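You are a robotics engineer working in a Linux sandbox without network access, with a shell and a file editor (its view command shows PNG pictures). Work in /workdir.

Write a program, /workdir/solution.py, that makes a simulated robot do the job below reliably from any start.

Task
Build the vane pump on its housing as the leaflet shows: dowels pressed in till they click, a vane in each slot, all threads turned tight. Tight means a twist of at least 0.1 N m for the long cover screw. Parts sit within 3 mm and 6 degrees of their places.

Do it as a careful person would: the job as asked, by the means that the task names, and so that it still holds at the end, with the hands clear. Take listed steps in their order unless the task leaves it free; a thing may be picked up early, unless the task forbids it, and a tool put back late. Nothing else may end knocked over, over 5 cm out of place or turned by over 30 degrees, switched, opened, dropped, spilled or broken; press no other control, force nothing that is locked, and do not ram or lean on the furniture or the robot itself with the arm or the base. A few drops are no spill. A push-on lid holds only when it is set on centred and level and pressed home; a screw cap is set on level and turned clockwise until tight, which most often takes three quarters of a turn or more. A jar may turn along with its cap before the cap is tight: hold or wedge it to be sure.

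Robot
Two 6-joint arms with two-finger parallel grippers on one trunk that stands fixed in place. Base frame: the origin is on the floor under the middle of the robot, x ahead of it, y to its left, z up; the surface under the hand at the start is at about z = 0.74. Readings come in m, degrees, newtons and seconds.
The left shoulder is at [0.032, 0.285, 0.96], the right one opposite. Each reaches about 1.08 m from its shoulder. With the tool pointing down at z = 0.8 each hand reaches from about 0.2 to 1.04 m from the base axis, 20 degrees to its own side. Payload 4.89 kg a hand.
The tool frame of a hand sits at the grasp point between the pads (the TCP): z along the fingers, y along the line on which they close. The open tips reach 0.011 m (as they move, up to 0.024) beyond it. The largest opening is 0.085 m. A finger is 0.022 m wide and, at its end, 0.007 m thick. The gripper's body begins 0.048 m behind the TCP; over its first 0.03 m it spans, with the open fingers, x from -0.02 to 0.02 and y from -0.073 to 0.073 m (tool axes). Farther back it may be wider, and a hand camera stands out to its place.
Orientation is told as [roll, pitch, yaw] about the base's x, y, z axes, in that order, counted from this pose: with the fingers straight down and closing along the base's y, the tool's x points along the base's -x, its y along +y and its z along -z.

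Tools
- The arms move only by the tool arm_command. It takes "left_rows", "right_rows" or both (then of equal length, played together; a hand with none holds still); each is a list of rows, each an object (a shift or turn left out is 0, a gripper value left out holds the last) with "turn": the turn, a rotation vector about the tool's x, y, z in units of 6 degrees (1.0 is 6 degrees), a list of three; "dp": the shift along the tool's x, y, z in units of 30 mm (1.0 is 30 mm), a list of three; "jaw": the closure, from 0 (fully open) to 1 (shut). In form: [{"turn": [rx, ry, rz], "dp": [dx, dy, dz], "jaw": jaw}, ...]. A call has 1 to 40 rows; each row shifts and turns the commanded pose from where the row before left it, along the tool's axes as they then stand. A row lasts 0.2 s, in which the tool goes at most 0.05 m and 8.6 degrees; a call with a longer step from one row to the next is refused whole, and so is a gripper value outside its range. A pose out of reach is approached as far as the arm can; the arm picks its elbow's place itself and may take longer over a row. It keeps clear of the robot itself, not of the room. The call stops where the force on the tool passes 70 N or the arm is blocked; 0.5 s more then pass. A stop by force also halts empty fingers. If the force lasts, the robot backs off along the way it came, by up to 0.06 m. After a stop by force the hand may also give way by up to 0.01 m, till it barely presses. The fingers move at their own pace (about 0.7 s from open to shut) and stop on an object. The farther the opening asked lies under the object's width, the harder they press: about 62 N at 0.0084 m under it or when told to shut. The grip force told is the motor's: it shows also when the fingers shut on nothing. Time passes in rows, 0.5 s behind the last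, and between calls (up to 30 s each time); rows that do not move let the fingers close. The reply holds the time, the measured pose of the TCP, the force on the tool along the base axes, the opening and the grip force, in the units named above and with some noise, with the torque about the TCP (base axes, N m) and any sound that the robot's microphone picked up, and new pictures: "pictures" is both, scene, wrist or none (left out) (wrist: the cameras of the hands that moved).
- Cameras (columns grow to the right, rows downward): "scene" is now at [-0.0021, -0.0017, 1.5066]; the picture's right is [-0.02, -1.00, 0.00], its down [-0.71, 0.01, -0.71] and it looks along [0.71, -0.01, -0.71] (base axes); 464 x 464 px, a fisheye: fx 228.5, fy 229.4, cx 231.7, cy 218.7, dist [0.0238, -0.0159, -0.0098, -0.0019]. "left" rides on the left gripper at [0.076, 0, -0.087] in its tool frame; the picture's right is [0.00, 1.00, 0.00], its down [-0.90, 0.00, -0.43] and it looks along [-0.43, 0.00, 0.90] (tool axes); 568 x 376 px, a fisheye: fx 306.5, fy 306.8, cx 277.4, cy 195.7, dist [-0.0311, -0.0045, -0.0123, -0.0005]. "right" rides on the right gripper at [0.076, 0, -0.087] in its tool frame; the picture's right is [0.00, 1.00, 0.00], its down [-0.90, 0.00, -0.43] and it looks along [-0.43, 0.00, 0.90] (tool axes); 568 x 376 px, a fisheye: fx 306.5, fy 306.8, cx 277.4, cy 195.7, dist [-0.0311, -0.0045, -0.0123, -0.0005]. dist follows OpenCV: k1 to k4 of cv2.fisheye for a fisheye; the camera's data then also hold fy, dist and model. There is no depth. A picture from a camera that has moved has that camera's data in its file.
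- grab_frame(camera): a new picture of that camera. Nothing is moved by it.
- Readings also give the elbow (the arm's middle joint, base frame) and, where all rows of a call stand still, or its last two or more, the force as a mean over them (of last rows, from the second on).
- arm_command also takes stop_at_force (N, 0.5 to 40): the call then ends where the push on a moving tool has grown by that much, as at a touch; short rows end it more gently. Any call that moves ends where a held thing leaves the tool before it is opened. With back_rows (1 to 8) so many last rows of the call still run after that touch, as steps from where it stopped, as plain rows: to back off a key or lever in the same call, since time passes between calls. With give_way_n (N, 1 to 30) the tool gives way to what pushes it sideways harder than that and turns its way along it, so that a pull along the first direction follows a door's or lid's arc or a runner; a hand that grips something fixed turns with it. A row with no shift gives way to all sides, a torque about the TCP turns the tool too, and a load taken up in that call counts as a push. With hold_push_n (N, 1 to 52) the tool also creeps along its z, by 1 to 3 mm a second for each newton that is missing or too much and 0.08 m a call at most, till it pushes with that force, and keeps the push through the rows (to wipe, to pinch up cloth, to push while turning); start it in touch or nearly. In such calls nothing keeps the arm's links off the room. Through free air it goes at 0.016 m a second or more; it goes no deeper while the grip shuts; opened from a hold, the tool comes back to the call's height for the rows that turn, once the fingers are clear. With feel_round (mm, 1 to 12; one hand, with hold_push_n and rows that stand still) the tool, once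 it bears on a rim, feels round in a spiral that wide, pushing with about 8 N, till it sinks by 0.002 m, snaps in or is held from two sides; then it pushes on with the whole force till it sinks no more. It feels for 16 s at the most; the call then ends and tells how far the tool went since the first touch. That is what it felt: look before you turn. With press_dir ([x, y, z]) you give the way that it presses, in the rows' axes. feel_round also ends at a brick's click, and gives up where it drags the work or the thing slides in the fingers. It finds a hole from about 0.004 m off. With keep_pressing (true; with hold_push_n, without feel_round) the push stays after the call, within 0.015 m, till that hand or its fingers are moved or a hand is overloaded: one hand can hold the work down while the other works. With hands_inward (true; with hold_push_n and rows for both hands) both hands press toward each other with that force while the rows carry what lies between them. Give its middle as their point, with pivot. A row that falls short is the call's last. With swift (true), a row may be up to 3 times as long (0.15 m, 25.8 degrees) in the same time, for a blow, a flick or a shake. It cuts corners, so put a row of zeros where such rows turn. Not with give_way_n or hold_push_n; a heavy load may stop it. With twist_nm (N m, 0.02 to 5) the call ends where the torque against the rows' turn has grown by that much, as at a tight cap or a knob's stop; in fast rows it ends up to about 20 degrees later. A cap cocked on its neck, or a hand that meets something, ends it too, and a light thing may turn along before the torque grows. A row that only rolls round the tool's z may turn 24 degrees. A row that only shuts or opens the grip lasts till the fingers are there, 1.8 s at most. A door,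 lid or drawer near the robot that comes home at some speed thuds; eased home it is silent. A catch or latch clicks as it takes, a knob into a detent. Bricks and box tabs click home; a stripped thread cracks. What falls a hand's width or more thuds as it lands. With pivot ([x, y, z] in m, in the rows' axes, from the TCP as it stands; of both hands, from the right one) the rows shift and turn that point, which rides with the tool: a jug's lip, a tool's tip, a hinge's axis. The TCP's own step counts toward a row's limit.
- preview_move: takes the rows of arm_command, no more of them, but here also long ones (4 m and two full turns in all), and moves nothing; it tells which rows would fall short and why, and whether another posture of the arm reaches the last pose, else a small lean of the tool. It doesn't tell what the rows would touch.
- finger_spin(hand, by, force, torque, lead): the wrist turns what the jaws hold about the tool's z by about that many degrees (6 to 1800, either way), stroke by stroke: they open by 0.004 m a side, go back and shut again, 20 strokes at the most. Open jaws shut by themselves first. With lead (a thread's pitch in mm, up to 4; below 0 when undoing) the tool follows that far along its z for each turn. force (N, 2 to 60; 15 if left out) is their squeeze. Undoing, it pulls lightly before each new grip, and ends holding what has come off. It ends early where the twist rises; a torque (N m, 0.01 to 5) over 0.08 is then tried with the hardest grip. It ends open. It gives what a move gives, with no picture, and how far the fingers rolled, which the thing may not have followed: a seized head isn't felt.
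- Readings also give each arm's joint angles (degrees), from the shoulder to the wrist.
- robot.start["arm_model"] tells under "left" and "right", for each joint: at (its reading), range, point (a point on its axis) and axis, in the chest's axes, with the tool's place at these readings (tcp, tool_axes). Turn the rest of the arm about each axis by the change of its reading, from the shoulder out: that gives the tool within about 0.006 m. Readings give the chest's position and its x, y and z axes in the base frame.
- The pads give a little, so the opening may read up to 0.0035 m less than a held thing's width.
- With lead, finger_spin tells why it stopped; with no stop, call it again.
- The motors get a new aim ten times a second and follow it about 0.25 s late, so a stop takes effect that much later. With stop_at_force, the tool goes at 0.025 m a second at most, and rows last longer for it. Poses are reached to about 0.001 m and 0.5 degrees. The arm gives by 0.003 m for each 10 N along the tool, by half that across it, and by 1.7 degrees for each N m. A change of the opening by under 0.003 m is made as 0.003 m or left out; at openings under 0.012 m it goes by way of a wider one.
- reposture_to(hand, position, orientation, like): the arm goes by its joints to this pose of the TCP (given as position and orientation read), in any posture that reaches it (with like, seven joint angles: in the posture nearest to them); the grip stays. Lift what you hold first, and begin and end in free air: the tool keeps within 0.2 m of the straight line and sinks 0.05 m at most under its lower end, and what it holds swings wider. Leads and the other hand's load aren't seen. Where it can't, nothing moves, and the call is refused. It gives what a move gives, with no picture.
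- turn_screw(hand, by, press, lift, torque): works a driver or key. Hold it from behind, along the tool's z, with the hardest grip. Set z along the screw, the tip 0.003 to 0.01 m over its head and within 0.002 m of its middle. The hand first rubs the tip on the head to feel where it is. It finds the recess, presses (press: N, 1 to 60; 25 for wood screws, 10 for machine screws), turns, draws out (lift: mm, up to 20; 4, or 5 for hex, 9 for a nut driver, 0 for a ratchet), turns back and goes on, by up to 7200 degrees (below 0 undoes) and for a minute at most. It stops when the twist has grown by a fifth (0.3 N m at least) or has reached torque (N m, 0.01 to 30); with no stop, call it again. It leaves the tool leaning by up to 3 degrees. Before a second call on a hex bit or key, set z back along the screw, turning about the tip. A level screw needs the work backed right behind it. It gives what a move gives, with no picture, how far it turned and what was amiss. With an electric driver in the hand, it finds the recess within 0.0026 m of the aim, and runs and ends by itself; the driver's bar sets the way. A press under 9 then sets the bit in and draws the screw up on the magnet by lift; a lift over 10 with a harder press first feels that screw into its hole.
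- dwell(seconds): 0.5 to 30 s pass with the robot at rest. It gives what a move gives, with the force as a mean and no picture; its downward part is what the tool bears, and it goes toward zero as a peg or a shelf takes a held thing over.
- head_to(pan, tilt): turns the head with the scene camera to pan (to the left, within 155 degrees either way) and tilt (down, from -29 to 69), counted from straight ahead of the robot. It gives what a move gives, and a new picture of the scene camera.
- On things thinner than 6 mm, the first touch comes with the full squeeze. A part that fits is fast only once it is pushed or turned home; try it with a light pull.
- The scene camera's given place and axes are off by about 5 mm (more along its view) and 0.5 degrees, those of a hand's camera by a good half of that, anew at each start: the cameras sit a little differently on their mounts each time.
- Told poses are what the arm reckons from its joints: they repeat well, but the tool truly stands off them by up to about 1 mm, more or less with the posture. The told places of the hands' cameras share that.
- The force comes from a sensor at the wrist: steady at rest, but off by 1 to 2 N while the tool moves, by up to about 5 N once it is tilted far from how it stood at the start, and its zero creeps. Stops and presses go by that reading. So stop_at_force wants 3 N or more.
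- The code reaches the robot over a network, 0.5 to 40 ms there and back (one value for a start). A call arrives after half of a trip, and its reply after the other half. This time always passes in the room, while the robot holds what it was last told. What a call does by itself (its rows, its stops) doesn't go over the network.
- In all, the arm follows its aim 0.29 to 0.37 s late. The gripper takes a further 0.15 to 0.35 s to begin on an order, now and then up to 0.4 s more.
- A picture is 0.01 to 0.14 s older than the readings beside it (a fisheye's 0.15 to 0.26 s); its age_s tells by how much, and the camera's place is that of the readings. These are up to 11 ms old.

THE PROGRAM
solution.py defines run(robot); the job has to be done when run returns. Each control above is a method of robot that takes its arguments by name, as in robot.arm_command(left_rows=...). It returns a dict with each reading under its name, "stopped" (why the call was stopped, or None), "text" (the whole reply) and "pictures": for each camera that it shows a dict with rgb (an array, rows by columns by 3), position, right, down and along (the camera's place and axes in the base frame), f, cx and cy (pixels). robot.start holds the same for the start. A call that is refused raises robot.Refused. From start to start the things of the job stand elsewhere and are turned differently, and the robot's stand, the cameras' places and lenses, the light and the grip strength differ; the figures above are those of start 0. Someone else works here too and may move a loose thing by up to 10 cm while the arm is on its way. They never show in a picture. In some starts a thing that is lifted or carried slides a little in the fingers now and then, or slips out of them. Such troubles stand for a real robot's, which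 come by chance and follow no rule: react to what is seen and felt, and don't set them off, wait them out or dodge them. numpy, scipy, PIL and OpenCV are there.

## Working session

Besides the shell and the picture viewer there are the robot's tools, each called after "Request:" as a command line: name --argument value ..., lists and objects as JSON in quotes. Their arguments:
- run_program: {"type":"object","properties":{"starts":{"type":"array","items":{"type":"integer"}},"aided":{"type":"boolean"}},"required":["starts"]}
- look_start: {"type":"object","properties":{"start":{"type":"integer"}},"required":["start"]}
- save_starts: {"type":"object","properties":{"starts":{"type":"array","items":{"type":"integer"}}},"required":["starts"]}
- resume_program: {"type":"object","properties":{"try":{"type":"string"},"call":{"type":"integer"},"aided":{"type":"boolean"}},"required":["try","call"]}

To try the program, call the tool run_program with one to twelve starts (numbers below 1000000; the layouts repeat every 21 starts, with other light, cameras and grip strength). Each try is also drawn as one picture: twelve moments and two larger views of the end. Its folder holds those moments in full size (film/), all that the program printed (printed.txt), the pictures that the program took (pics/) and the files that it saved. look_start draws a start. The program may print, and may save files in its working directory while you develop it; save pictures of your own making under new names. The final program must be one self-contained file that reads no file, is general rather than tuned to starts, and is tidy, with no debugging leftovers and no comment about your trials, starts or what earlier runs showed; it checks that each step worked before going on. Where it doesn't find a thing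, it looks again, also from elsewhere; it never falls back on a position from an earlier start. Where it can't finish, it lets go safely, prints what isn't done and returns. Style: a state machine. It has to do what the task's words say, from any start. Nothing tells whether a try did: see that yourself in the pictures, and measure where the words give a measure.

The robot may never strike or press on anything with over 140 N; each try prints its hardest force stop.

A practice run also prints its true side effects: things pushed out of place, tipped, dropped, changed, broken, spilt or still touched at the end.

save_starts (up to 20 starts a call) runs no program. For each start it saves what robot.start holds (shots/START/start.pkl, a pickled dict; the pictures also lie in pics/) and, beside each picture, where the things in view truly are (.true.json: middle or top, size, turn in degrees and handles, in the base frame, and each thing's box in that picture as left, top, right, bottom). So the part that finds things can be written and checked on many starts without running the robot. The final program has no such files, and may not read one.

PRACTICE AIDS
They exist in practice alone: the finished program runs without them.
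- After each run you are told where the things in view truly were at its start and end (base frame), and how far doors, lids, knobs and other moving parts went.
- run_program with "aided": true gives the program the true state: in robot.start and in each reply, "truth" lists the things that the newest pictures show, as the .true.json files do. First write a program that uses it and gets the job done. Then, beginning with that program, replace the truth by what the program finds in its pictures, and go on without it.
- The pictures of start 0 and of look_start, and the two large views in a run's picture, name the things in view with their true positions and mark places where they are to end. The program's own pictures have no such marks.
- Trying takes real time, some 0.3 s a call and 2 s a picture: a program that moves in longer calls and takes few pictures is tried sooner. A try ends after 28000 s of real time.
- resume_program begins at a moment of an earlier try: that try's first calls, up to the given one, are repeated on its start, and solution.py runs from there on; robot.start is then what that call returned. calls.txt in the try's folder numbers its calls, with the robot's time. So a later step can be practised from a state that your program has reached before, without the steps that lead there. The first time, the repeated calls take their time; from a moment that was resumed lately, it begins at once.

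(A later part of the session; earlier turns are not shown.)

```bash
cd /workdir; cat src/g_handling.py
```

```text
# ------------------------------------------------------------------------------------------------ handling parts

@dataclass
class Hold:
    """How a kind of thing is taken between the pads."""
    width: float
    floor: float  # the fingertips' height over its underside
    ceiling: float  # where the gripped stretch ends
    squeeze: float = 10.0  # how far under its width the jaws are sent
    spare: float = 14.0  # how much wider they come to it
    round: bool = False
    turn: float = 0.0  # of the closing line from its y axis
    offsets: tuple = (0.0,)  # of the fingers' middle from its own, across the closing line
    steepest: float = 60.0  # it is built in only from grips that lean less than this

    def grips(self, steepest=90.0):
        """The tool's poses in the thing's frame that take it, each with how much it leans."""
        yaws = range(0, 360, 20) if self.round else (0, 180)
        pitches = [0] + [sign * pitch for pitch in range(6, 44, 4) for sign in (-1, 1)]
        for offset, yaw, pitch, roll in itertools.product(self.offsets, yaws, pitches, (0,) if self.round else (0, -4, 4)):
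            sine, cosine = np.sin(np.radians(abs(pitch))), np.cos(np.radians(pitch))
            from_corner = min(11 * cosine, (self.ceiling - self.floor) * cosine / (2.5 * sine + 1e-9))
            ahead = -np.sign(pitch) * (11 * cosine - from_corner)
            height = self.floor + 11 * sine + self.width / 2 * np.sin(np.radians(abs(roll)))
            tips = pose(yaw=self.turn) @ pose(offset, yaw=yaw) @ pose(ahead, 0, height, 0, pitch, roll) @ DOWN
            if abs(pitch) + 5 * abs(roll) < steepest:
                yield backed(tips, tip_reach(self.width)), abs(pitch) + 5 * abs(roll) + abs(offset)


@dataclass
class SlantHold:
    """How a toppled thing is taken so that it can be set down in another lie."""
    width: float
    stretches: tuple  # along its axis: the point that the pads cover, and the limits that the fingers keep within
    rolls: tuple = (0, -8, 8)  # about its axis
    floor: float = 0.0
    squeeze: float = 10.0
    spare: float = 8.0

    def grips(self, shape, then):
        """The tool's poses in the thing's frame whose fingertips stay off the ground in both lies, each with its cost."""
        tip, side = tip_reach(self.width), self.width / 2 + 7
        corners = np.array(list(itertools.product((-11, 11), (-side, side), (tip, tip - 38))))
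        to_upright = inverse(shape.lie)
        to_then = then.lie @ to_upright
        for (height, lowest, highest), roll, pitch, flip in itertools.product(
                self.stretches, self.rolls, range(-68, 69, 4), (0, 180)):
            orientation = pose(pitch=shape.tilt) @ pose(yaw=roll, pitch=pitch - shape.tilt) @ pose(yaw=flip) @ DOWN
            lean = np.degrees(np.arccos(min(-orientation[2, 2], -(to_then @ orientation)[2, 2])))
            for margin, end in itertools.product(np.arange(6, 0.9, -0.5) if lean < 69 else (), (0, -1, 1)):
                tool = aimed(orientation, carry(shape.lie, (0, 0, height)), (end * (11 - margin), 0, tip - margin))
                here, there, along = (carry(m @ tool, corners)[:, 2] for m in (np.eye(4), to_then, to_upright))
                if min(here.min(), there.min()) > 0.7 and lowest < along.min() and along.max() < highest:
                    yield tool, lean + abs(roll) - 2 * margin
                    break


ANYWHERE = -np.inf, np.inf
BY_SHAFT = SlantHold(12.0, ((46.0, 40.2, np.inf), (7.0, -np.inf, 17.5)), rolls=(0, -18, 18, -36, 36))
HOLDS = {
    HOUSING: Hold(58.0, 20.0, 34.0, spare=24.0),
    SEAL: Hold(24.0, 2.5, 8.0, round=True, steepest=12.0),
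    DOWEL: Hold(8.0, 15.0, 45.0, round=True),
    PLATE: Hold(57.6, 1.8, 8.0, steepest=20.0),
    RING: Hold(57.6, 4.0, 20.0, steepest=20.0),
    ROTOR: Hold(12.0, 40.2, 50.0, round=True),
    VANE: Hold(5.0, 13.0, 20.0, spare=11.0, offsets=(3.0,)),
    COVER: Hold(57.6, 1.8, 10.0, steepest=20.0),
    SCREW: Hold(10.5, 42.0, 49.0, round=True),
    DRIVER: Hold(42.0, 180.0, 220.0, squeeze=20.0, spare=22.0, steepest=1.0),
    ROTOR_TIPPED: BY_SHAFT,
    ROTOR_ON_RIM: BY_SHAFT,
    ROTOR_OVER: BY_SHAFT,
    SEAL_ON_RIM: SlantHold(24.0, ((4.0, *ANYWHERE),)),
    SEAL_OVER: SlantHold(24.0, ((4.0, *ANYWHERE),), rolls=(0,)),
    DOWEL_LYING: SlantHold(8.0, ((39.0, *ANYWHERE), (30.0, *ANYWHERE), (15.0, *ANYWHERE))),
    SCREW_LYING: SlantHold(10.5, ((47.0, *ANYWHERE),)),
    SCREW_OVER: SlantHold(5.6, ((12.0, *ANYWHERE),), rolls=(0,)),
    VANE_FLAT: SlantHold(12.0, ((17.0, *ANYWHERE), (10.0, *ANYWHERE)), rolls=(0,)),
    VANE_ON_EDGE: SlantHold(5.0, ((15.0, *ANYWHERE),), rolls=(0,)),
}
OTHER_HOLDS = {  # to draw a toppled thing, as it lies, away from a neighbour
    **{shape: Hold(41.6, 14.0, 28.0, spare=8.0, steepest=35.0) for shape in (ROTOR_TIPPED, ROTOR_ON_RIM, ROTOR_OVER)},
    **{shape: Hold(length, floor, floor + 7, spare=7.0, turn=90.0, offsets=(0.0, 8.0, -8.0), steepest=12.0)
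       for shape, length, floor in ((DOWEL_LYING, 46.0, 0.8), (SCREW_LYING, 49.0, 0.8), (VANE_FLAT, 20.0, 0.8),
                                    (VANE_ON_EDGE, 20.0, 4.0), (SEAL_ON_RIM, 8.0, 12.0))},
}
CLOSE_LOOKS = ((35, 0, 100), (60, 0, 150), (20, 0, 130), (0, 0, 100), (-20, 0, 130))  # a target, in the tool's frame


@dataclass
class Plan:
    """How a thing gets to a goal."""
    arm: Arm
    hold: Hold
    grip: np.ndarray  # the tool's pose in the thing's frame
    goal: np.ndarray = None


def aimed(orientation, target, spot):
    """The tool's pose of that orientation which has the target at `spot` in its own frame."""
    m = orientation.copy()
    m[:3, 3] = np.asarray(target) - m[:3, :3] @ spot
    return m


def spiral(attempt, radius):
    """Nothing at the first attempt, then shifts to all sides."""
    return radius * min(attempt, 1) * np.array([np.cos(2.4 * attempt), np.sin(2.4 * attempt), 0.0])


class Workplace:
    """Both arms at the bench: they look at things, take them and put them down."""

    def __init__(self, robot):
        self.robot = robot
        self.arms = [Arm(robot, "left"), Arm(robot, "right")]
        self.bench = Bench()

    def handiest(self, m):
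        """The arm that has to stretch least to get over the pose."""
        return min(self.arms, key=lambda arm: arm.stretch_to(m))

    def park(self, arm):
        rest = pose(550.0, 450.0 * arm.side, TABLE + 340) @ DOWN
        if size(step_between(arm.aim, rest)) > 5:
            straight_up = raised(arm.aim, max(rest[2, 3] - arm.aim[2, 3], 0))
            arm.move(*(self.bench.route(arm, rest, arm.opening) or [straight_up, rest]))

    def travel(self, arm, goal, opening=None):
        """Takes the tool to the pose on a clear way, with the other arm out of the way."""
        for other in self.arms:
            if other is not arm:
                self.park(other)
        stops = self.bench.route(arm, goal, max(arm.opening, opening or 0))
        if stops is None and opening is not None and opening < arm.opening:
            arm.grip(opening)
            stops = self.bench.route(arm, goal, opening)
        if stops is None:
            raise Setback(f"the {arm.hand} arm has no clear way")
        arm.move(*stops, opening=opening)

    def look(self, arm):
        view = arm.look()
        if arm.held:
            arm.held.pose = arm.at @ inverse(arm.held.grip)
        return view

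    def in_the_way(self, arm, *ignore):
        """The boxes that may hide something from this arm's camera."""
        held = arm.held.boxes() if arm.held and arm.held not in ignore else []
        return [box.grown(1.5) for box in held] + [box.grown(-0.4) for box in self.bench.boxes(ignore)]

    def vantage(self, arm, target, orientation, spots=CLOSE_LOOKS):
        """The poses that the arm can get to and look at the target from."""
        for spot in spots:
            m = aimed(orientation, target, spot)
            if self.bench.route(arm, m, arm.opening if arm.held else FULL_OPENING):
                yield m

    def views_round(self, m, spots):
        """Pictures of the place from three sides."""
        arm = self.handiest(m)
        heading = arm.posture(pose(*m[:3, 3]) @ DOWN).heading
        views = []
        for turn in (-70, 0, 70):
            orientations = (pose(yaw=heading, pitch=pitch) @ pose(yaw=turn) @ DOWN for pitch in (0, -15, -30))
            tool = next((tool for orientation in orientations for tool in self.vantage(arm, m[:3, 3], orientation, spots)), None)
            if tool is not None:
                self.travel(arm, tool, FULL_OPENING)
                views.append(arm.look())
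        return views

    def locate(self, arm, thing, view, within=0.0):
        """Measures a standing thing anew, searching `within` that far for it first."""
        guess = search_near([view], thing.shape, thing.pose, within) if within else thing.pose
        play = ON_TABLE if arm.calibrated else (30.0, 30.0, 5.0, 0.5, 0.5, 30.0)
        match = fit([view], thing.shape, guess, play, (4, 3, 2, 1.5), self.in_the_way(arm, thing))
        trace(f"   locate {thing.shape.name} {show(match.pose)} moved {np.round(step_between(thing.pose, match.pose)[[0, 1, 5]], 2)} sup {match.support:.2f} seen {match.seen:.2f}")  # dev
        if match.support < (0.45 if thing.host else 0.5) or match.seen < 0.25:
            raise thing.missed("is not where it was")
        self.bench.shift(thing, pose(*match.pose[:2, 3], thing.pose[2, 3], yaw_of(match.pose)))

    def plan(self, thing, goals, hold, grips):
        """The easiest way to get the thing to one of the goals by one of the grips, or None."""
        options = []
        for arm, (grip, cost) in itertools.product(self.arms, grips):
            posture = arm.posture(thing.pose @ grip)
            if posture.possible:
                cost += 0.04 * abs(posture.twist) + 0.1 * max(posture.stretch - 740, 0)
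                options.append((cost, len(options), arm, grip))
        for _, _, arm, grip in sorted(options):
            take = thing.pose @ grip
            way = [take, raised(take, 25), raised(take, self.lift_of(thing)), backed(take, 70)]
            if self.bench.allows(arm, way, hold.width + hold.spare, [thing]):
                goal = self.best_goal(arm, thing, grip, hold.width, goals, spare=1.5)
                if goal is not None:
                    return Plan(arm, hold, grip, goal)
        return None

    def best_goal(self, arm, thing, grip, opening, goals, spare=0.0):
        """That one of the goals which the arm gets to with its wrist turned least, or None."""
        for goal in sorted(goals, key=lambda m: abs(arm.posture(m @ grip).twist)):
            way = [raised(goal @ grip, height) for height in (0, 30, 70)]
            if (all(arm.posture(m).stretch < LONGEST_STRETCH - 3 * spare for m in way)
                    and self.bench.allows(arm, way, opening + 6, [thing], margin=spare - 2.5)):
                return goal
        return None

    @staticmethod
    def depth_of(thing):
        """How deep the thing stands in its rack."""
        return thing.host.shape.height - thing.seat[2, 3] if thing.host else 0.0

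    def lift_of(self, thing):
        return max(self.depth_of(thing) + 20.0, 45.0)

    def take(self, thing, plan):
        """Looks at the thing on the way down to it, grips it and lifts it clear."""
        arm, hold, grip = plan.arm, plan.hold, plan.grip
        self.travel(arm, backed(thing.pose @ grip, 70), hold.width + hold.spare)
        if not thing.shape.tilt:
            self.locate(arm, thing if thing.shape is DRIVER else thing.host or thing, self.look(arm), within=14.0)
            arm.move(raised(thing.pose @ grip, thing.shape.height - hold.floor + 8))
            self.locate(arm, thing, self.look(arm))
        self.grasp(thing, plan)

    def grasp(self, thing, plan):
        arm, hold, grip = plan.arm, plan.hold, plan.grip
        gap = thing.shape.height - hold.floor + 8
        target = thing.pose @ grip
        arm.settle(raised(target, gap), within=0.6)
        if arm.feel(target[:3, 3] - arm.aim[:3, 3], force=6.0, stride=5.0) and arm.at[2, 3] > target[2, 3] + 1.5:
            arm.move(raised(arm.at, gap + 10))
            raise thing.missed("is in the fingers' way")
        off = step_between(target, arm.at) * (1, 0, 1, 0, 1, 0)  # the pads set the rest right
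        arm.grip(hold.width - hold.squeeze)
        trace(f"   gripped {thing.shape.name} opening {arm.opening:.1f} {arm.reply[arm.hand + '_gripper_force']} N off {np.round(off, 2)} F {arm.force}")  # dev
        if not -4.0 < arm.opening - hold.width < (3.5 if thing.shape is DRIVER else 1.5):
            arm.grip(hold.width + hold.spare)
            arm.move(raised(arm.at, gap + 10))
            raise thing.missed("is not between the fingers")
        thing.hold, thing.grip, arm.held = hold, nudged(grip, off), thing
        thing.misses = thing.searches = 0
        arm.move(raised(arm.aim, self.lift_of(thing)), stride=15.0)

    def check_grip(self, arm, view):
        """Notes it if the held thing has slid down between the pads."""
        thing = arm.held
        boxes = self.in_the_way(arm, thing)
        drops = np.arange(0, 14, 2.0)
        matches = [fit([view], thing.shape, raised(thing.pose, -drop), (0.3, 0.3, 1.0, 0.3, 0.3, 0.3), (2, 1.5), boxes)
                   for drop in drops]
        best = max(matches, key=lambda match: match.support)
        slide = thing.pose[2, 3] - best.pose[2, 3]
        trace(f"   in hand {thing.shape.name} {slide:.1f} {best.seen:.2f} of {np.round([m.support for m in matches], 2)}")  # dev
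        if slide > 3.0 and best.support > max(matches[0].support + 0.25, 0.6) and best.seen > 0.2:
            trace("   ?? SLID")  # dev
            thing.pose, thing.grip = best.pose, inverse(best.pose) @ arm.at

    @staticmethod
    def over(arm, goal):
        """How far the held thing still is over the goal."""
        step = step_between(goal, arm.at @ inverse(arm.held.grip))
        trace(f"   over {np.round(step, 2)} F {arm.force} open {arm.opening:.1f}")  # dev
        return step[2]

    def lower(self, arm, goal, entry, rest, force):
        """Feels the held thing in till it is `rest` over the goal, trying round about where it catches. `entry` is
        how high over the goal it first meets what it goes into."""
        for attempt in range(7):
            arm.settle(raised(shifted(goal, spiral(attempt, 0.8)), entry + 3) @ arm.held.grip)
            arm.feel((0, 0, rest - entry - 4.5), force=min(force, 6.0), stride=1.5)
            if self.over(arm, goal) > rest + 2.0:
                self.check_grip(arm, self.look(arm))
            left = self.over(arm, goal)
            if left > rest + 1.0:
                arm.press(force)
                left = self.over(arm, goal)
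            if left < rest + 1.6:
                return
            arm.move(raised(arm.aim, entry + 3 - left), stride=5.0)
        arm.move(raised(arm.aim, 25), stride=10.0)
        raise Setback(f"the {arm.held.shape.name} does not go in")

    def release(self, arm, m, widen):
        """Lets go of the held thing, which then stands at that pose, and draws the fingers off it."""
        thing = arm.held
        thing.grip, arm.held = None, None
        self.bench.shift(thing, m)
        arm.grip(arm.opening + widen)
        arm.move(raised(arm.aim, max(thing.shape.height - thing.hold.floor + 15, 45)), stride=15.0)

    def set_down(self, arm, goal):
        """Stands the held thing on the bench."""
        thing = arm.held
        self.travel(arm, raised(goal, 60) @ thing.grip)
        arm.feel((0, 0, -65), force=5.0, stride=2.5)
        if self.over(arm, goal) > 7.0:
            arm.move(raised(goal, 60) @ thing.grip, stride=15.0)
            self.bench.rule_out(goal, thing.shape.radius)
            raise Setback(f"something lies where the {thing.shape.name} was to go")
        thing.host = None
        self.release(arm, goal, max(thing.hold.spare, 11.0))

    def handy_spots(self, thing, shape, keep_free=None):
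        """Free places on the bench in easy reach for the thing to rest as that shape, the best first."""
        candidates = [pose(x, y, TABLE, yaw) for x, y, yaw
                      in itertools.product(range(660, 880, 20), range(-420, 421, 20), range(0, 180, 30))
                      if keep_free is None or apart(pose(x, y), keep_free) > 110 + shape.radius]
        spots = self.bench.spots(shape, candidates, [thing])
        spots.sort(key=lambda spot: apart(spot[1], thing.pose) / 10 - min(spot[0], 40 if shape.radius > 30 else 70))
        handy = (m for _, m in spots if self.handiest(m).stretch_to(m) < LONGEST_STRETCH - 30)
        return [alike for m in itertools.islice(handy, 12) for alike in (m, m @ pose(yaw=180))]

    def put_back(self, arm):
        """Puts the held thing back into its rack, or stands it on the bench."""
        thing = arm.held
        goals = turned_alike(thing.shape, thing.host.pose @ thing.seat) if thing.host else self.handy_spots(thing, thing.shape)
        goal = self.best_goal(arm, thing, thing.grip, thing.hold.width, goals)
        if goal is None:
            raise Setback(f"there is no place to put the {thing.shape.name}")
        if thing.host is None:
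            return self.set_down(arm, goal)
        thing.seat = inverse(thing.host.pose) @ goal
        self.travel(arm, raised(goal, self.lift_of(thing)) @ thing.grip)
        view = self.look(arm)
        self.check_grip(arm, view)
        if view.frame[2, 2] < -0.7:  # the camera looks down on the rack
            self.locate(arm, thing.host, view)
        goal = thing.host.pose @ thing.seat
        self.lower(arm, goal, self.depth_of(thing), 0.0, 6.0)
        self.release(arm, goal, max(thing.hold.spare, 11.0))

    def draw_near(self, thing, keep_free=None):
        """Brings a thing that is hard to grip where it lies, or in the way, to a better place."""
        hold = HOLDS[thing.shape]
        plan = self.plan(thing, self.handy_spots(thing, thing.shape, keep_free), hold, hold.grips())
        if plan:
            self.take(thing, plan)
            self.set_down(plan.arm, plan.goal)
        elif keep_free is not None or not self.make_room(thing):
            self.drag(thing)

    def make_room(self, thing):
        """Moves a loose neighbour that crowds the thing out of the fingers' way. False if there is none."""
        def gap(other):
            return min(box.distance(thing.pose[:3, 3]) for box in other.boxes()) - thing.shape.radius

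        loose = [other for other in self.bench.things
                 if other.shape in LOOSE[1:] and other is not thing and other.host is None and other.stands]
        for other in sorted(loose, key=gap):
            if gap(other) < 25 and other.pose[2, 3] > thing.pose[2, 3] - 3:
                self.draw_near(other, keep_free=thing.pose)
                return True
        return False

    def drag(self, thing):
        """Sets a corner of the shut fingertips into the middle of a thing that no grip reaches, and pulls it in."""
        arm = self.handiest(thing.pose)
        ways = [shifted(thing.pose, (x, y, 0)) for x in range(-120, 1, 10) for y in range(-100, 101, 10)]
        free = {tuple(np.round(m[:2, 3] - thing.pose[:2, 3], -1)) for _, m in self.bench.spots(thing.shape, ways, [thing])}
        pulls = [np.array([x, y, 0.0]) for x, y in free
                 if all(tuple(np.round(np.array([x, y]) * share, -1)) in free for share in np.linspace(0.2, 1, 9))]
        pulls.sort(key=lambda pull: arm.stretch_to(shifted(thing.pose, pull)) + 0.3 * size(pull))
        corners = np.array([(x, y, tip_reach(0)) for x in (-11, 11) for y in (-7, 7)])
        heading = arm.posture(thing.pose @ DOWN).heading
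        for pull, pitch, turn in itertools.product(pulls[:12], range(20, 52, 4), (45, -45, 0, 90, -90)):
            orientation = pose(yaw=heading, pitch=-pitch) @ DOWN @ pose(yaw=turn)
            corner = corners[carry(orientation, corners)[:, 2].argmin()]
            hook = aimed(orientation, carry(thing.pose, (0, 0, thing.shape.height)), corner)
            way = [raised(hook, 50), raised(hook, -6)] + [shifted(raised(hook, -6), share * pull) for share in (0.5, 1)]
            if size(pull) > 15 and self.bench.allows(arm, way, 0.0, [thing]):
                break
        else:
            raise Setback(f"the {thing.shape.name} is out of reach")
        trace(f"   drag {arm.hand} by {pull} pitch {pitch} turn {turn}")  # dev
        hook = inverse(thing.pose) @ hook
        self.travel(arm, raised(thing.pose @ hook, 50), 0.0)
        self.locate(arm, thing, self.look(arm), within=14.0)
        arm.move(raised(thing.pose @ hook, 8))
        arm.feel((0, 0, -14), force=8.0, stride=1.5)
        arm.move(shifted(arm.aim, pull), stride=4.0)
        self.bench.shift(thing, shifted(thing.pose, pull))
        arm.move(raised(arm.aim, 56), stride=15.0)
        self.locate(arm, thing, self.look(arm), within=25.0)

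    def touch(self, arm, point, above):
        """Sets the shut fingertips down over the point; tells how far over it they meet something."""
        heading = arm.posture(pose(*point) @ DOWN).heading
        yaws = [yaw_of(arm.aim @ DOWN)] + [heading + turn for turn in (0, 45, -45, 90, -90)]
        hovers = [aimed(pose(yaw=yaw) @ DOWN, point, (0, 0, tip_reach(0) + above)) for yaw in yaws]
        hover = next((m for m in hovers if self.bench.allows(arm, [m, raised(m, 2 - above)], 0.0, margin=-0.5)), hovers[1])
        self.travel(arm, raised(hover, 10), 0.0)
        arm.settle(hover, within=0.6)
        arm.feel((0, 0, -above - 4), force=4.0, stride=1.2)
        return self.tips_over(arm, point)

    @staticmethod
    def tips_over(arm, point):
        trace(f"   tips over {np.round(carry(arm.at, (0, 0, tip_reach(0))) - point, 2)} {arm.force}")  # dev
        return arm.at[2, 3] - tip_reach(0) - point[2]

    def calibrate_on(self, arm, thing):
        """Finds how the hand's camera sits, from views all round a wide part, and the hand's height by touching it."""
        height = thing.shape.face[0, 2]
        heading = arm.posture(thing.pose @ DOWN).heading
        views = []
        arm.grip(FULL_OPENING)
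        for turn, spot in ((0, (0, 0, 190)), (0, (-20, 0, 100)), (0, (45, 0, 130)), (-45, (0, -50, 170)),
                           (-90, (30, 25, 90)), (45, (0, 50, 170)), (90, (30, -25, 90)), (150, (20, 0, 110))):
            for m in self.vantage(arm, carry(thing.pose, (0, 0, height)), pose(yaw=heading + turn) @ DOWN, [spot]):
                self.travel(arm, m)
                views.append(arm.look())
                if len(views) == 1:
                    self.locate(arm, thing, views[0], within=25.0)
        boxes = self.in_the_way(arm, thing)
        match = find_mount(views, thing.shape, thing.pose, boxes) if len(views) > 3 else None
        trace(f"   {arm.hand} on {thing.shape.name} first {np.round(arm.mount, 2)} support {match and match.support} views {len(views)}")  # dev
        if not match or match.support < 0.7:
            arm.mount[:] = 0
            raise Setback(f"the {arm.hand} camera's views of the {thing.shape.name} disagree")
        self.bench.shift(thing, pose(*match.pose[:2, 3], TABLE, yaw_of(match.pose)))
        arm.calibrated = True
        error = self.touch(arm, carry(thing.pose, (-34, 0, height)), 8.0)
        arm.move(raised(arm.aim, 30))
        if abs(error) > 3:
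            arm.calibrated = False
            raise Setback(f"the {thing.shape.name} is not under the fingers")
        arm.correct_level(error)
        for view in views:
            view.told = raised(view.told, -error)
        match = fit(views, thing.shape, thing.pose, (5, 5, 0.1, 0.2, 0.2, 5), (3, 2, 1.5), boxes, calibrate=True)
        trace(f"   {arm.hand} mount {np.round(arm.mount, 2)} level {error:.2f} {show(match.pose)} support {match.support:.2f}")  # dev
        trace("      " + " ".join(str(np.round(step_between(match.pose, _fit([view], thing.shape, match.pose, boxes=boxes).pose)[:2], 2)) for view in views))  # dev
```

```bash
cd /workdir; cat src/h_job.py
```

```text
# ----------------------------------------------------------------------------------------------------- the job

STEPS = ((SEAL, 1, "set_seal"), (DOWEL, 2, "set_dowel"), (PLATE, 1, "set_plate"), (RING, 1, "set_ring"),
         (ROTOR, 1, "set_rotor"), (VANE, 6, "set_vane"), (COVER, 1, "set_cover"), (SCREW, 2, "set_screw"))
PRESSED = {SEAL: "press_seal", DOWEL: "press_dowel"}
LAYERS = (PLATE, RING, COVER)
SURVEY = ((756, 400, 0), (756, 240, 0), (756, 80, 0), (870, 80, -14), (870, 240, -14), (870, 400, -14))  # x, y, pitch
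SURVEY_SHIFTS = ((0, 0), (-50, 70), (-70, -60))
WIDE_LOOKS = ((40, 0, 170), (0, 0, 170), (40, 0, 250), (-50, 0, 200))
NEAR_LOOKS = ((40, 0, 50), (45, 0, 80), (10, 0, 80), (45, 0, 130), (0, 0, 130), (-40, 0, 130), (40, 0, 250))
PATIENCE = 6  # setbacks in a row
MOST_STATES = 160  # the whole job takes about 50


class Job(Workplace):
    """The state machine. Each state does one step, checks it and names the next."""

    def __init__(self, robot):
        super().__init__(robot)
        self.surveys = 0
        self.overview = []
        self.setbacks = 0
        self.furthest = 0

    def run(self, state="survey"):
        for _ in range(MOST_STATES):
            snapshot(self, state)  # dev
            try:
                state = getattr(self, state)()
            except (Setback, self.robot.Refused) as setback:
                print(f"{state}: {setback}")
                trace(f"!! {state}: {setback}")  # dev
                self.setbacks += 1
                state = "recover"
            if state == "done" or self.setbacks > PATIENCE:
                break
        snapshot(self, "done")  # dev
        if state != "done":
            self.give_up()

    def choose(self):
        """Names the first step of the leaflet that is not done."""
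        done = sum(1 + thing.fast for thing in self.built())
        if done > self.furthest:
            self.furthest, self.setbacks = done, 0
        if self.strays():
            return "find_stray"
        if any(thing.shape.tilt for thing in self.bench.things):
            return "stand_up"
        if self.built(SCREW) and all(screw.fast for screw in self.bench.all(SCREW)):
            return "finish"
        if self.strain(self.housing.pose) > LONGEST_STRETCH - 8:
            return "move_housing"
        for shape, count, state in STEPS:
            if shape in PRESSED and not all(thing.fast for thing in self.built(shape)):
                return PRESSED[shape]
            if len(self.built(shape)) < count:
                return state
        return "tighten"

    def recover(self):
        for arm in self.arms:
            if arm.held:
                self.put_back(arm)
        return "find_stray" if self.strays() else "survey"

    def finish(self):
        for arm in self.arms:
            if arm.held:
                self.put_back(arm)
            self.park(arm)
        print("The pump is built.")
        return "done"

    def give_up(self):
        for arm in self.arms:
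            for step in (self.put_back, self.lay_down, self.park):
                with contextlib.suppress(Setback, self.robot.Refused):
                    if arm.held or step == self.park:
                        step(arm)
        missing = [f"{count - len(self.built(shape))} x {shape.name} not built in"
                   for shape, count, _ in STEPS if len(self.built(shape)) < count]
        loose = [f"{thing.shape.name} not fast" for thing in self.built() if thing.shape in (SEAL, DOWEL, SCREW) and not thing.fast]
        print("Not done:", "; ".join(missing + loose) or "tidying up")

    def lay_down(self, arm):
        """Lets go of the held thing on whatever is under it."""
        arm.feel((0, 0, TABLE - arm.aim[2, 3]), force=5.0)
        self.release(arm, arm.at @ inverse(arm.held.grip), 10.0)

    # ------------------------------------------------------------------------------------------ the pump so far

    @property
    def housing(self):
        return self.bench.one(HOUSING)

    def built(self, *shapes):
        return [thing for thing in self.bench.things
                if thing.host and thing.host is self.housing and (not shapes or thing.shape in shapes)]

    def spares(self, shape):
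        """The things of that kind that are still to be built in, those outside their rack first."""
        spares = [thing for thing in self.bench.all(shape) if thing.host is not self.housing]
        return sorted(spares, key=lambda thing: thing.host is not None)

    def pump_shape(self):
        """What the pump looks like from above."""
        top = max(self.built(*LAYERS), key=lambda layer: layer.seat[2, 3], default=None)
        if top is None:
            return HOUSING
        return Shape("pump", edges_at(top.seat, top.shape.face), HOUSING.solids, cores=HOUSING.cores,
                     more=FLANGE + [edges_at(top.seat, edges) for edges in top.shape.more])

    def strain(self, m):
        """How far an arm has to stretch at most to work on a pump that stands there."""
        needs = [(arm, 200.0) for arm in self.arms] + [(self.handiest(self.bench.one(STAND).pose), 330.0)]
        return max(arm.posture(aimed(DOWN, m[:3, 3], (45, 0, height))).stretch for arm, height in needs)

    def sight_pump(self, arm, orientation):
        """Measures where the pump stands, from close by."""
        shape, spots = self.pump_shape(), CLOSE_LOOKS
        if arm.held and arm.held.shape is DRIVER:
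            spots = ((45, 0, 260), (60, 0, 290))
        elif arm.held and arm.held.shape in LAYERS:
            spots = CLOSE_LOOKS[1:]
        for m in itertools.islice(self.vantage(arm, carry(self.housing.pose, (0, 0, shape.face[0, 2])), orientation, spots), 2):
            self.travel(arm, m)
            view = self.look(arm)
            match = fit([view], shape, self.housing.pose, reaches=(6, 4, 2, 1.5), boxes=self.in_the_way(arm, self.housing))
            trace(f"   pump {np.round(step_between(self.housing.pose, match.pose)[[0, 1, 5]], 2)} sup {match.support:.2f} seen {match.seen:.2f}")  # dev
            if match.support > 0.55 and match.seen > 0.3:
                self.bench.shift(self.housing, pose(*match.pose[:2, 3], TABLE, yaw_of(match.pose)))
                return view
        raise Setback("the pump is not where it was")

    # -------------------------------------------------------------------------------------------- getting ready

    def survey(self):
        """Looks over the whole bench with both hands, from other places each time."""
        dx, dy = SURVEY_SHIFTS[self.surveys % len(SURVEY_SHIFTS)]
        self.surveys += 1
        self.overview = []
        for arm in self.arms:
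            self.park(arm)
        for arm in self.arms:
            self.overview.append([])
            for x, y, pitch in SURVEY:
                arm.move(pose(x + dx, (y + dy) * arm.side, TABLE + 305 - 1.4 * pitch, pitch=pitch) @ DOWN, opening=FULL_OPENING)
                self.overview[-1].append(arm.look())
            self.park(arm)
        return "take_stock"

    def take_stock(self):
        views, pump = sum(self.overview, []), self.pump_shape()
        elsewhere = [thing.shape.upright for thing in self.bench.things
                     if thing.strayed or thing.shape.tilt or thing.pose[2, 3] > TABLE + 5]
        wanted = [pump] + [shape for shape in LOOSE[1:] + RACKS if shape not in elsewhere]
        found = recognise(self.overview, wanted) | find_stand(views)
        for shape, m in found.items():
            thing = self.bench.one(HOUSING if shape is pump else shape)
            trace(f"   {shape.name} {show(m)}")  # dev
            if thing is None:
                thing = Thing(shape, with_socket_ahead(views, m) if shape is DOWEL_RACK else m)
                kind, seats = STOCK.get(shape, (None, []))
                self.bench.things += [thing] + [Thing(kind, thing.pose @ seat, thing, seat) for seat in seats]
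            elif shape not in STOCK:
                self.bench.shift(thing, min(turned_alike(shape, m), key=lambda m: abs(step_between(thing.pose, m)[5])))
        missing = [shape for shape in wanted + [STAND] if shape not in found and not (shape in STOCK and self.bench.one(shape))]
        if missing:
            thing = self.bench.one(missing[0])
            raise thing.missed("is not found") if thing and self.arms[-1].calibrated else Setback(f"no {missing[0].name} is found")
        if not self.strays():
            self.bench.chart(self.overview)
        return "choose" if all(arm.calibrated for arm in self.arms) else "calibrate"

    def calibrate(self):
        stand = self.bench.one(STAND)
        for arm in self.arms:
            if not arm.calibrated:
                parts = [thing for thing in self.bench.things if thing.shape in LAYERS + (HOUSING,)]
                parts.sort(key=lambda thing: max(arm.stretch_to(thing.pose), 700) - 25 * (thing.shape is HOUSING)
                           - 0.5 * min(apart(thing.pose, stand.pose), 260))
                self.calibrate_on(arm, parts[self.setbacks // 2 % len(parts)])
        for thing in self.bench.things:
            if thing.host is None:
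                self.bench.shift(thing, search_near(sum(self.overview, []), thing.shape, thing.pose, 12.0))
                trace(f"   {thing.shape.name} {show(thing.pose)}")  # dev
        self.bench.chart(self.overview)
        return "choose"

    def move_housing(self):
        """Stands the housing where both arms can work on it."""
        candidates = [pose(x, y, TABLE, yaw) for x, y, yaw
                      in itertools.product(range(660, 830, 10), range(-200, 201, 10), (0, 30, -30, 60, -60, 90))]
        candidates = [m for m in candidates if self.strain(m) < LONGEST_STRETCH - 14]
        loose = [thing for thing in self.bench.things if thing.shape in LOOSE[1:] and thing.host is None]
        loose.sort(key=lambda thing: apart(thing.pose, pose(720.0)))
        for blockers in itertools.chain(*(itertools.combinations(loose, count) for count in range(4))):
            spots = sorted(self.bench.spots(HOUSING, candidates, [self.housing, *blockers]),
                           key=lambda spot: self.strain(spot[1]) - 2 * min(spot[0], 45))
            if spots:
                break
        else:
            raise Setback("there is no place for the housing")
        trace(f"   spots {[(round(s[0]), show(s[1])) for s in spots[:2]]} {[b.shape.name for b in blockers]}")  # dev
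        if blockers:
            self.draw_near(blockers[0], keep_free=spots[0][1])
            return "choose"
        for _, spot in spots[:6]:
            plan = self.plan(self.housing, turned_alike(HOUSING, spot), HOLDS[HOUSING], HOLDS[HOUSING].grips())
            if plan:
                self.take(self.housing, plan)
                self.set_down(plan.arm, plan.goal)
                self.locate(plan.arm, self.housing, self.look(plan.arm), within=10.0)
                return "choose"
        self.drag(self.housing)
        return "choose"

    # ------------------------------------------------------------------------------------------ things that fell

    def strays(self):
        return [thing for thing in self.bench.things if thing.strayed and thing is not self.housing]

    def find_stray(self):
        """Looks for a thing round where it was last known to be; if that has failed, all over the bench."""
        thing = self.strays()[0]
        kind, ring = thing.shape.upright, self.bench.one(RING)
        thing.searches += 1
        if thing.searches == 3 and kind in (SEAL, DOWEL) and ring.stands:  # it may lie in the ring's bore
            thing.pose = ring.pose
            self.draw_near(ring, keep_free=ring.pose)
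        if thing.searches % 2:
            views, area = self.views_round(pose(*thing.pose[:2, 3], TABLE + kind.height), WIDE_LOOKS), around(thing.pose, 220.0)
        else:
            self.survey()
            self.take_stock()
            views, area = sum(self.overview, []), (BENCH_X, BENCH_Y)
        tried, sightings = [], []
        for guess, shape in likely_lies(views, kind, *area, self.bench):
            if len(tried) < 4 and guess.support > 0.4 and all(apart(guess.pose, m) > 14 for m in tried):
                tried.append(guess.pose)
                close = self.views_round(raised(guess.pose, shape.height), NEAR_LOOKS)
                sightings += likely_lies(close, kind, *around(guess.pose, 14.0), self.bench)[:1]
                if sightings and sightings[-1][0].support > 0.55:
                    break
        for match, shape in sorted(sightings, key=lambda entry: -entry[0].support):
            if match.support > 0.45:
                return self.found(thing, shape, pose(*match.pose[:3, 3], yaw_of(match.pose)))
        raise Setback(f"the {kind.name} is not found")

    def found(self, thing, shape, m):
        rack, seats = self.bench.vacancies(shape)
        for seat in seats:
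            if size((rack.pose @ seat - m)[:3, 3]) < 3:
                thing.host, thing.seat = rack, seat
        thing.shape = shape
        self.bench.shift(thing, m)
        return "choose"

    def stand_up(self):
        """Turns a toppled thing upright in the air. Where no grip does that, it is turned into a lie that is nearer to
        upright, or laid in a better place."""
        thing = next(thing for thing in self.bench.things if thing.shape.tilt)
        shape = thing.shape
        rack, seats = self.bench.vacancies(shape.upright)
        ways = [(then, HOLDS[shape], list(HOLDS[shape].grips(shape, then)))
                for then in [other for other in lies_of(shape) if other.tilt < shape.tilt] + [shape]]
        if shape in OTHER_HOLDS:
            ways.append((shape, OTHER_HOLDS[shape], list(OTHER_HOLDS[shape].grips(OTHER_HOLDS[shape].steepest))))
        for then, hold, grips in ways:
            racked = then in (DOWEL, SCREW)
            if racked:
                goals = [m for seat in seats for m in turned_alike(then, rack.pose @ seat)]
            else:
                goals = [m for m in self.handy_spots(thing, then) if not then.tilt or abs(yaw_of(m)) > 85]
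            turn = then.lie @ inverse(shape.lie)
            for thing.pose in turned_alike(shape, thing.pose):
                plan = self.plan(thing, [goal @ turn for goal in goals], hold, grips)
                if plan:
                    trace(f"   turn to {then.tilt} by {hold.width} {plan.arm.hand} take {show(thing.pose @ plan.grip @ DOWN)} put {show(plan.goal @ plan.grip @ DOWN)}")  # dev
                    self.take(thing, plan)
                    thing.take_as(then)
                    if racked:
                        thing.host, thing.seat = rack, inverse(rack.pose) @ plan.goal @ inverse(turn)
                        self.put_back(plan.arm)
                    else:
                        self.set_down(plan.arm, plan.goal @ inverse(turn))
                    if then.tilt:
                        thing.stray()
                    return "choose"
        if shape.upright is VANE and self.spares(VANE):  # they make room as they are built in
            return "set_vane"
        made_room = self.make_room(thing)
        thing.stray()
        if not made_room:
            raise Setback(f"no grip gets at the {shape.name}")
        return "choose"

    # ---------------------------------------------------------------------------------------- the leaflet's steps

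    def fetch(self, thing, places, lift):
        """Gets the thing into a hand that can bring it `lift` over one of the places; tells the arm and that place."""
        hold = HOLDS[thing.shape]
        for _ in range(5):
            goals = [raised(self.housing.pose @ place, lift) for place in places]
            arm = next((arm for arm in self.arms if arm.held is thing), None)
            if arm:
                goal = self.best_goal(arm, thing, thing.grip, thing.hold.width, goals)
                if goal is not None:
                    return arm, inverse(self.housing.pose) @ raised(goal, -lift)
                break
            plan = self.plan(thing, goals, hold, hold.grips(hold.steepest))
            if plan:
                trace(f"   plan {plan.arm.hand} take {show(thing.pose @ plan.grip @ DOWN)} put {show(plan.goal @ plan.grip @ DOWN)}")  # dev
                self.take(thing, plan)
            elif thing.host is None:
                self.draw_near(thing)
        raise Setback(f"no arm can bring the {thing.shape.name} to its place")

    def bring(self, thing, places, entry, lift=0.0):
        """Holds the thing over that one of the places which suits the arm. `entry` is how high over its place it
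        first meets the pump, `lift` how high over it the fingers let go."""
        arm, place = self.fetch(thing, places, lift)
        view = self.sight_pump(arm, self.housing.pose @ place @ thing.grip)
        self.check_grip(arm, view)
        if thing.shape is VANE:
            self.sight_rotor(arm, view)
            place = min(self.free_slots(), key=lambda slot: apart(slot, place))
        height = max(entry + 10, self.pump_shape().face[0, 2] + 8 - place[2, 3])
        self.travel(arm, raised(self.housing.pose @ place, height) @ thing.grip)
        self.check_grip(arm, self.look(arm))
        return arm, place

    def leave(self, arm, place):
        arm.held.host, arm.held.seat = self.housing, place
        self.release(arm, self.housing.pose @ place, 8.0)

    def build_in(self, thing, places, entry, rest=0.0, force=10.0):
        arm, place = self.bring(thing, places, entry, rest)
        self.lower(arm, self.housing.pose @ place, entry, rest, force)
        self.leave(arm, place)
        return arm

    def set_seal(self):
        seal = self.spares(SEAL)[0]
        arm, place = self.bring(seal, turned_alike(SEAL, pose(0, 0, 26)), 8.0, lift=6.0)
        arm.settle(raised(self.housing.pose @ place, 11) @ seal.grip)
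        arm.feel((0, 0, -5.5), force=3.5, stride=0.7)
        self.over(arm, self.housing.pose @ place)  # dev
        self.leave(arm, place)
        return "choose"

    def press_seal(self):
        """Presses the seal in till the fingertips stand as low on it as on the housing's face."""
        seal = self.bench.one(SEAL)
        arm = min(self.arms, key=lambda arm: apart(arm.at, seal.pose))
        view = self.sight_pump(arm, arm.upright_at(seal.pose))
        level = [fit([view], SEAL, search_near([view], SEAL, raised(seal.pose, z), 6.0), reaches=(3, 2, 1.5)) for z in (7.5, 0.0)]
        trace(f"   seal {np.round(step_between(seal.pose, level[0].pose), 2)} {level[0].support:.2f} {level[1].support:.2f}")  # dev
        if max(match.support for match in level) < 0.94 and self.setbacks < 3:
            return self.lift_seal(arm, seal, view)
        arm.correct_level(self.touch(arm, carry(self.housing.pose, (-34, 0, 34)), 8.0))
        arm.move(raised(arm.aim, 25))
        top = carry(seal.pose, (0, 0, 8))
        left = self.touch(arm, top, 12.0)
        for force in (40, 50, 50):
            if left > 0.8 and apart(arm.at, seal.pose) < 4:
                arm.press(25, feel_round=2)
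                arm.press(force)
                left = self.tips_over(arm, top)
        seal.fast = left <= 0.8 and apart(arm.at, seal.pose) < 4
        arm.move(raised(arm.aim, 40))
        if not seal.fast:
            raise Setback("the lip seal does not go home")
        return "choose"

    def lift_seal(self, arm, seal, view):
        """Takes a seal that has tipped into its bore out again, by the two sides that are still level."""
        middle, yaws = pose(*carry(seal.pose, (0, 0, 9.7))), np.arange(0, 360, 20)
        supports = [fit([view], SEAL, middle @ pose(yaw=yaw, pitch=17) @ pose(z=-4), (1, 1, 0.5, 1, 3, 0.1), (3, 2, 1.5)).support
                    for yaw in yaws]
        yaw = yaws[sum(np.roll(supports, turn) for turn in (-1, 0, 1)).argmax()]
        trace(f"   tipped {yaw} {np.round(supports, 1)}")  # dev
        grip = next(HOLDS[SEAL].grips())[0]
        places = [middle @ pose(z=-3.2, yaw=yaw + turn) for turn in (0, 180)]
        seal.pose = min(places, key=lambda m: abs(arm.posture(m @ grip).twist))
        self.setbacks += 1
        self.travel(arm, raised(seal.pose @ grip, 30), HOLDS[SEAL].width + HOLDS[SEAL].spare)
        self.grasp(seal, Plan(arm, HOLDS[SEAL], grip))
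        seal.host = None
        self.put_back(arm)
        return "choose"

    def set_dowel(self):
        dowel = self.spares(DOWEL)[0]
        x, y = DOWEL_HOLES[len(self.built(DOWEL))]
        arm, place = self.bring(dowel, turned_alike(DOWEL, pose(x, y, 24)), 10.0, lift=4.0)
        clicks = arm.clicks
        self.lower(arm, self.housing.pose @ place, 10.0, 6.4, 14.0)
        if arm.clicks == clicks:
            arm.press(24)
        self.over(arm, self.housing.pose @ place)  # dev
        dowel.fast = arm.clicks > clicks
        self.leave(arm, place)
        return "choose"

    def press_dowel(self):
        dowel = next(dowel for dowel in self.built(DOWEL) if not dowel.fast)
        arm = min(self.arms, key=lambda arm: apart(arm.at, dowel.pose))
        if apart(arm.at, dowel.pose) > 20:
            self.sight_pump(arm, arm.upright_at(dowel.pose))
        top, clicks = carry(dowel.pose, (0, 0, 46)), arm.clicks
        self.touch(arm, top, 12.0)
        arm.push_to_click()
        dowel.fast = arm.clicks > clicks or abs(self.touch(arm, top, 6.0)) < 1.0
        arm.move(raised(arm.aim, 30))
        if not dowel.fast:
            raise Setback("the dowel has not clicked")
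        return "choose"

    def set_layer(self, shape, height, entry):
        arm = self.build_in(self.spares(shape)[0], turned_alike(shape, pose(0, 0, height)), entry)
        self.sight_pump(arm, arm.aim)
        return "choose"

    def set_plate(self):
        return self.set_layer(PLATE, 34.0, 36.0)

    def set_ring(self):
        return self.set_layer(RING, 42.0, 28.0)

    def set_rotor(self):
        arm = self.build_in(self.spares(ROTOR)[0], turned_alike(ROTOR, pose(0, 0, 23)), 20.0)
        self.sight_rotor(arm, self.sight_pump(arm, arm.aim))
        return "choose"

    def sight_rotor(self, arm, view):
        """Measures how the rotor stands in the pump."""
        rotor = self.bench.one(ROTOR)
        boxes = self.in_the_way(arm, self.housing, *self.built())
        match = fit([view], ROTOR, rotor.pose, (1, 1, 0.3, 0.05, 0.05, 10), (4, 3, 2, 1.5), boxes)
        trace(f"   rotor {np.round(step_between(rotor.pose, match.pose), 2)} {match.support:.2f}")  # dev
        if match.support < 0.5:
            raise Setback("the rotor does not sit in its place")
        rotor.pose = pose(*match.pose[:2, 3], rotor.pose[2, 3], yaw_of(match.pose))
        rotor.seat = inverse(self.housing.pose) @ rotor.pose

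    def free_slots(self):
        slots = [m @ pose(15.0, 0, 19) for m in turned_alike(ROTOR, self.bench.one(ROTOR).seat)]
        return [slot for slot in slots if all(apart(slot, vane.seat) > 7 for vane in self.built(VANE))]

    def set_vane(self):
        """Takes a vane that the fingers get at, by the end that is to point outward."""
        hold, goals = HOLDS[VANE], [raised(self.housing.pose @ slot, 10) for slot in self.free_slots()]
        for steepest, vane, _ in itertools.product((1.0, hold.steepest), self.spares(VANE), range(2)):
            if self.plan(vane, goals, hold, hold.grips(steepest)):
                break
            vane.pose = vane.pose @ pose(yaw=180)
            vane.seat = vane.seat @ pose(yaw=180) if vane.host else None
        self.build_in(vane, self.free_slots(), 20.0, rest=10.0, force=5.0)
        return "choose"

    def set_cover(self):
        return self.set_layer(COVER, 62.0, 12.0)

    def set_screw(self):
        x, y = SCREW_HOLES[len(self.built(SCREW))]
        self.build_in(self.spares(SCREW)[0], turned_alike(SCREW, pose(x, y, 27)), 45.0, rest=7.0, force=6.0)
        return "choose"

    def tighten(self):
        """Runs a screw down with the electric driver till its clutch clicks."""
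        screw = next(screw for screw in self.built(SCREW) if not screw.fast)
        places = [screw.seat @ pose(0, 0, 49, yaw) for yaw in range(0, 360, 15)]
        arm, place = self.bring(self.bench.one(DRIVER), places, 12.0, lift=12.0)
        head = self.housing.pose @ place
        for attempt in range(5):
            arm.settle(raised(shifted(head, spiral(attempt, 2.5)), 12.5) @ arm.held.grip, within=0.8)
            clicks = arm.clicks
            arm.take_note(self.robot.turn_screw(hand=arm.hand, by=3600, press=10, lift=4, torque=0.2))
            arm.take_aim()
            self.check_grip(arm, self.look(arm))
            screw.fast = self.over(arm, head) < 0.0 and arm.clicks > clicks
            arm.move(backed(arm.aim, 30), stride=15.0)
            if screw.fast:
                return "choose"
        raise Setback("the screw does not get tight")


def run(robot):
    Job(robot).run()
```

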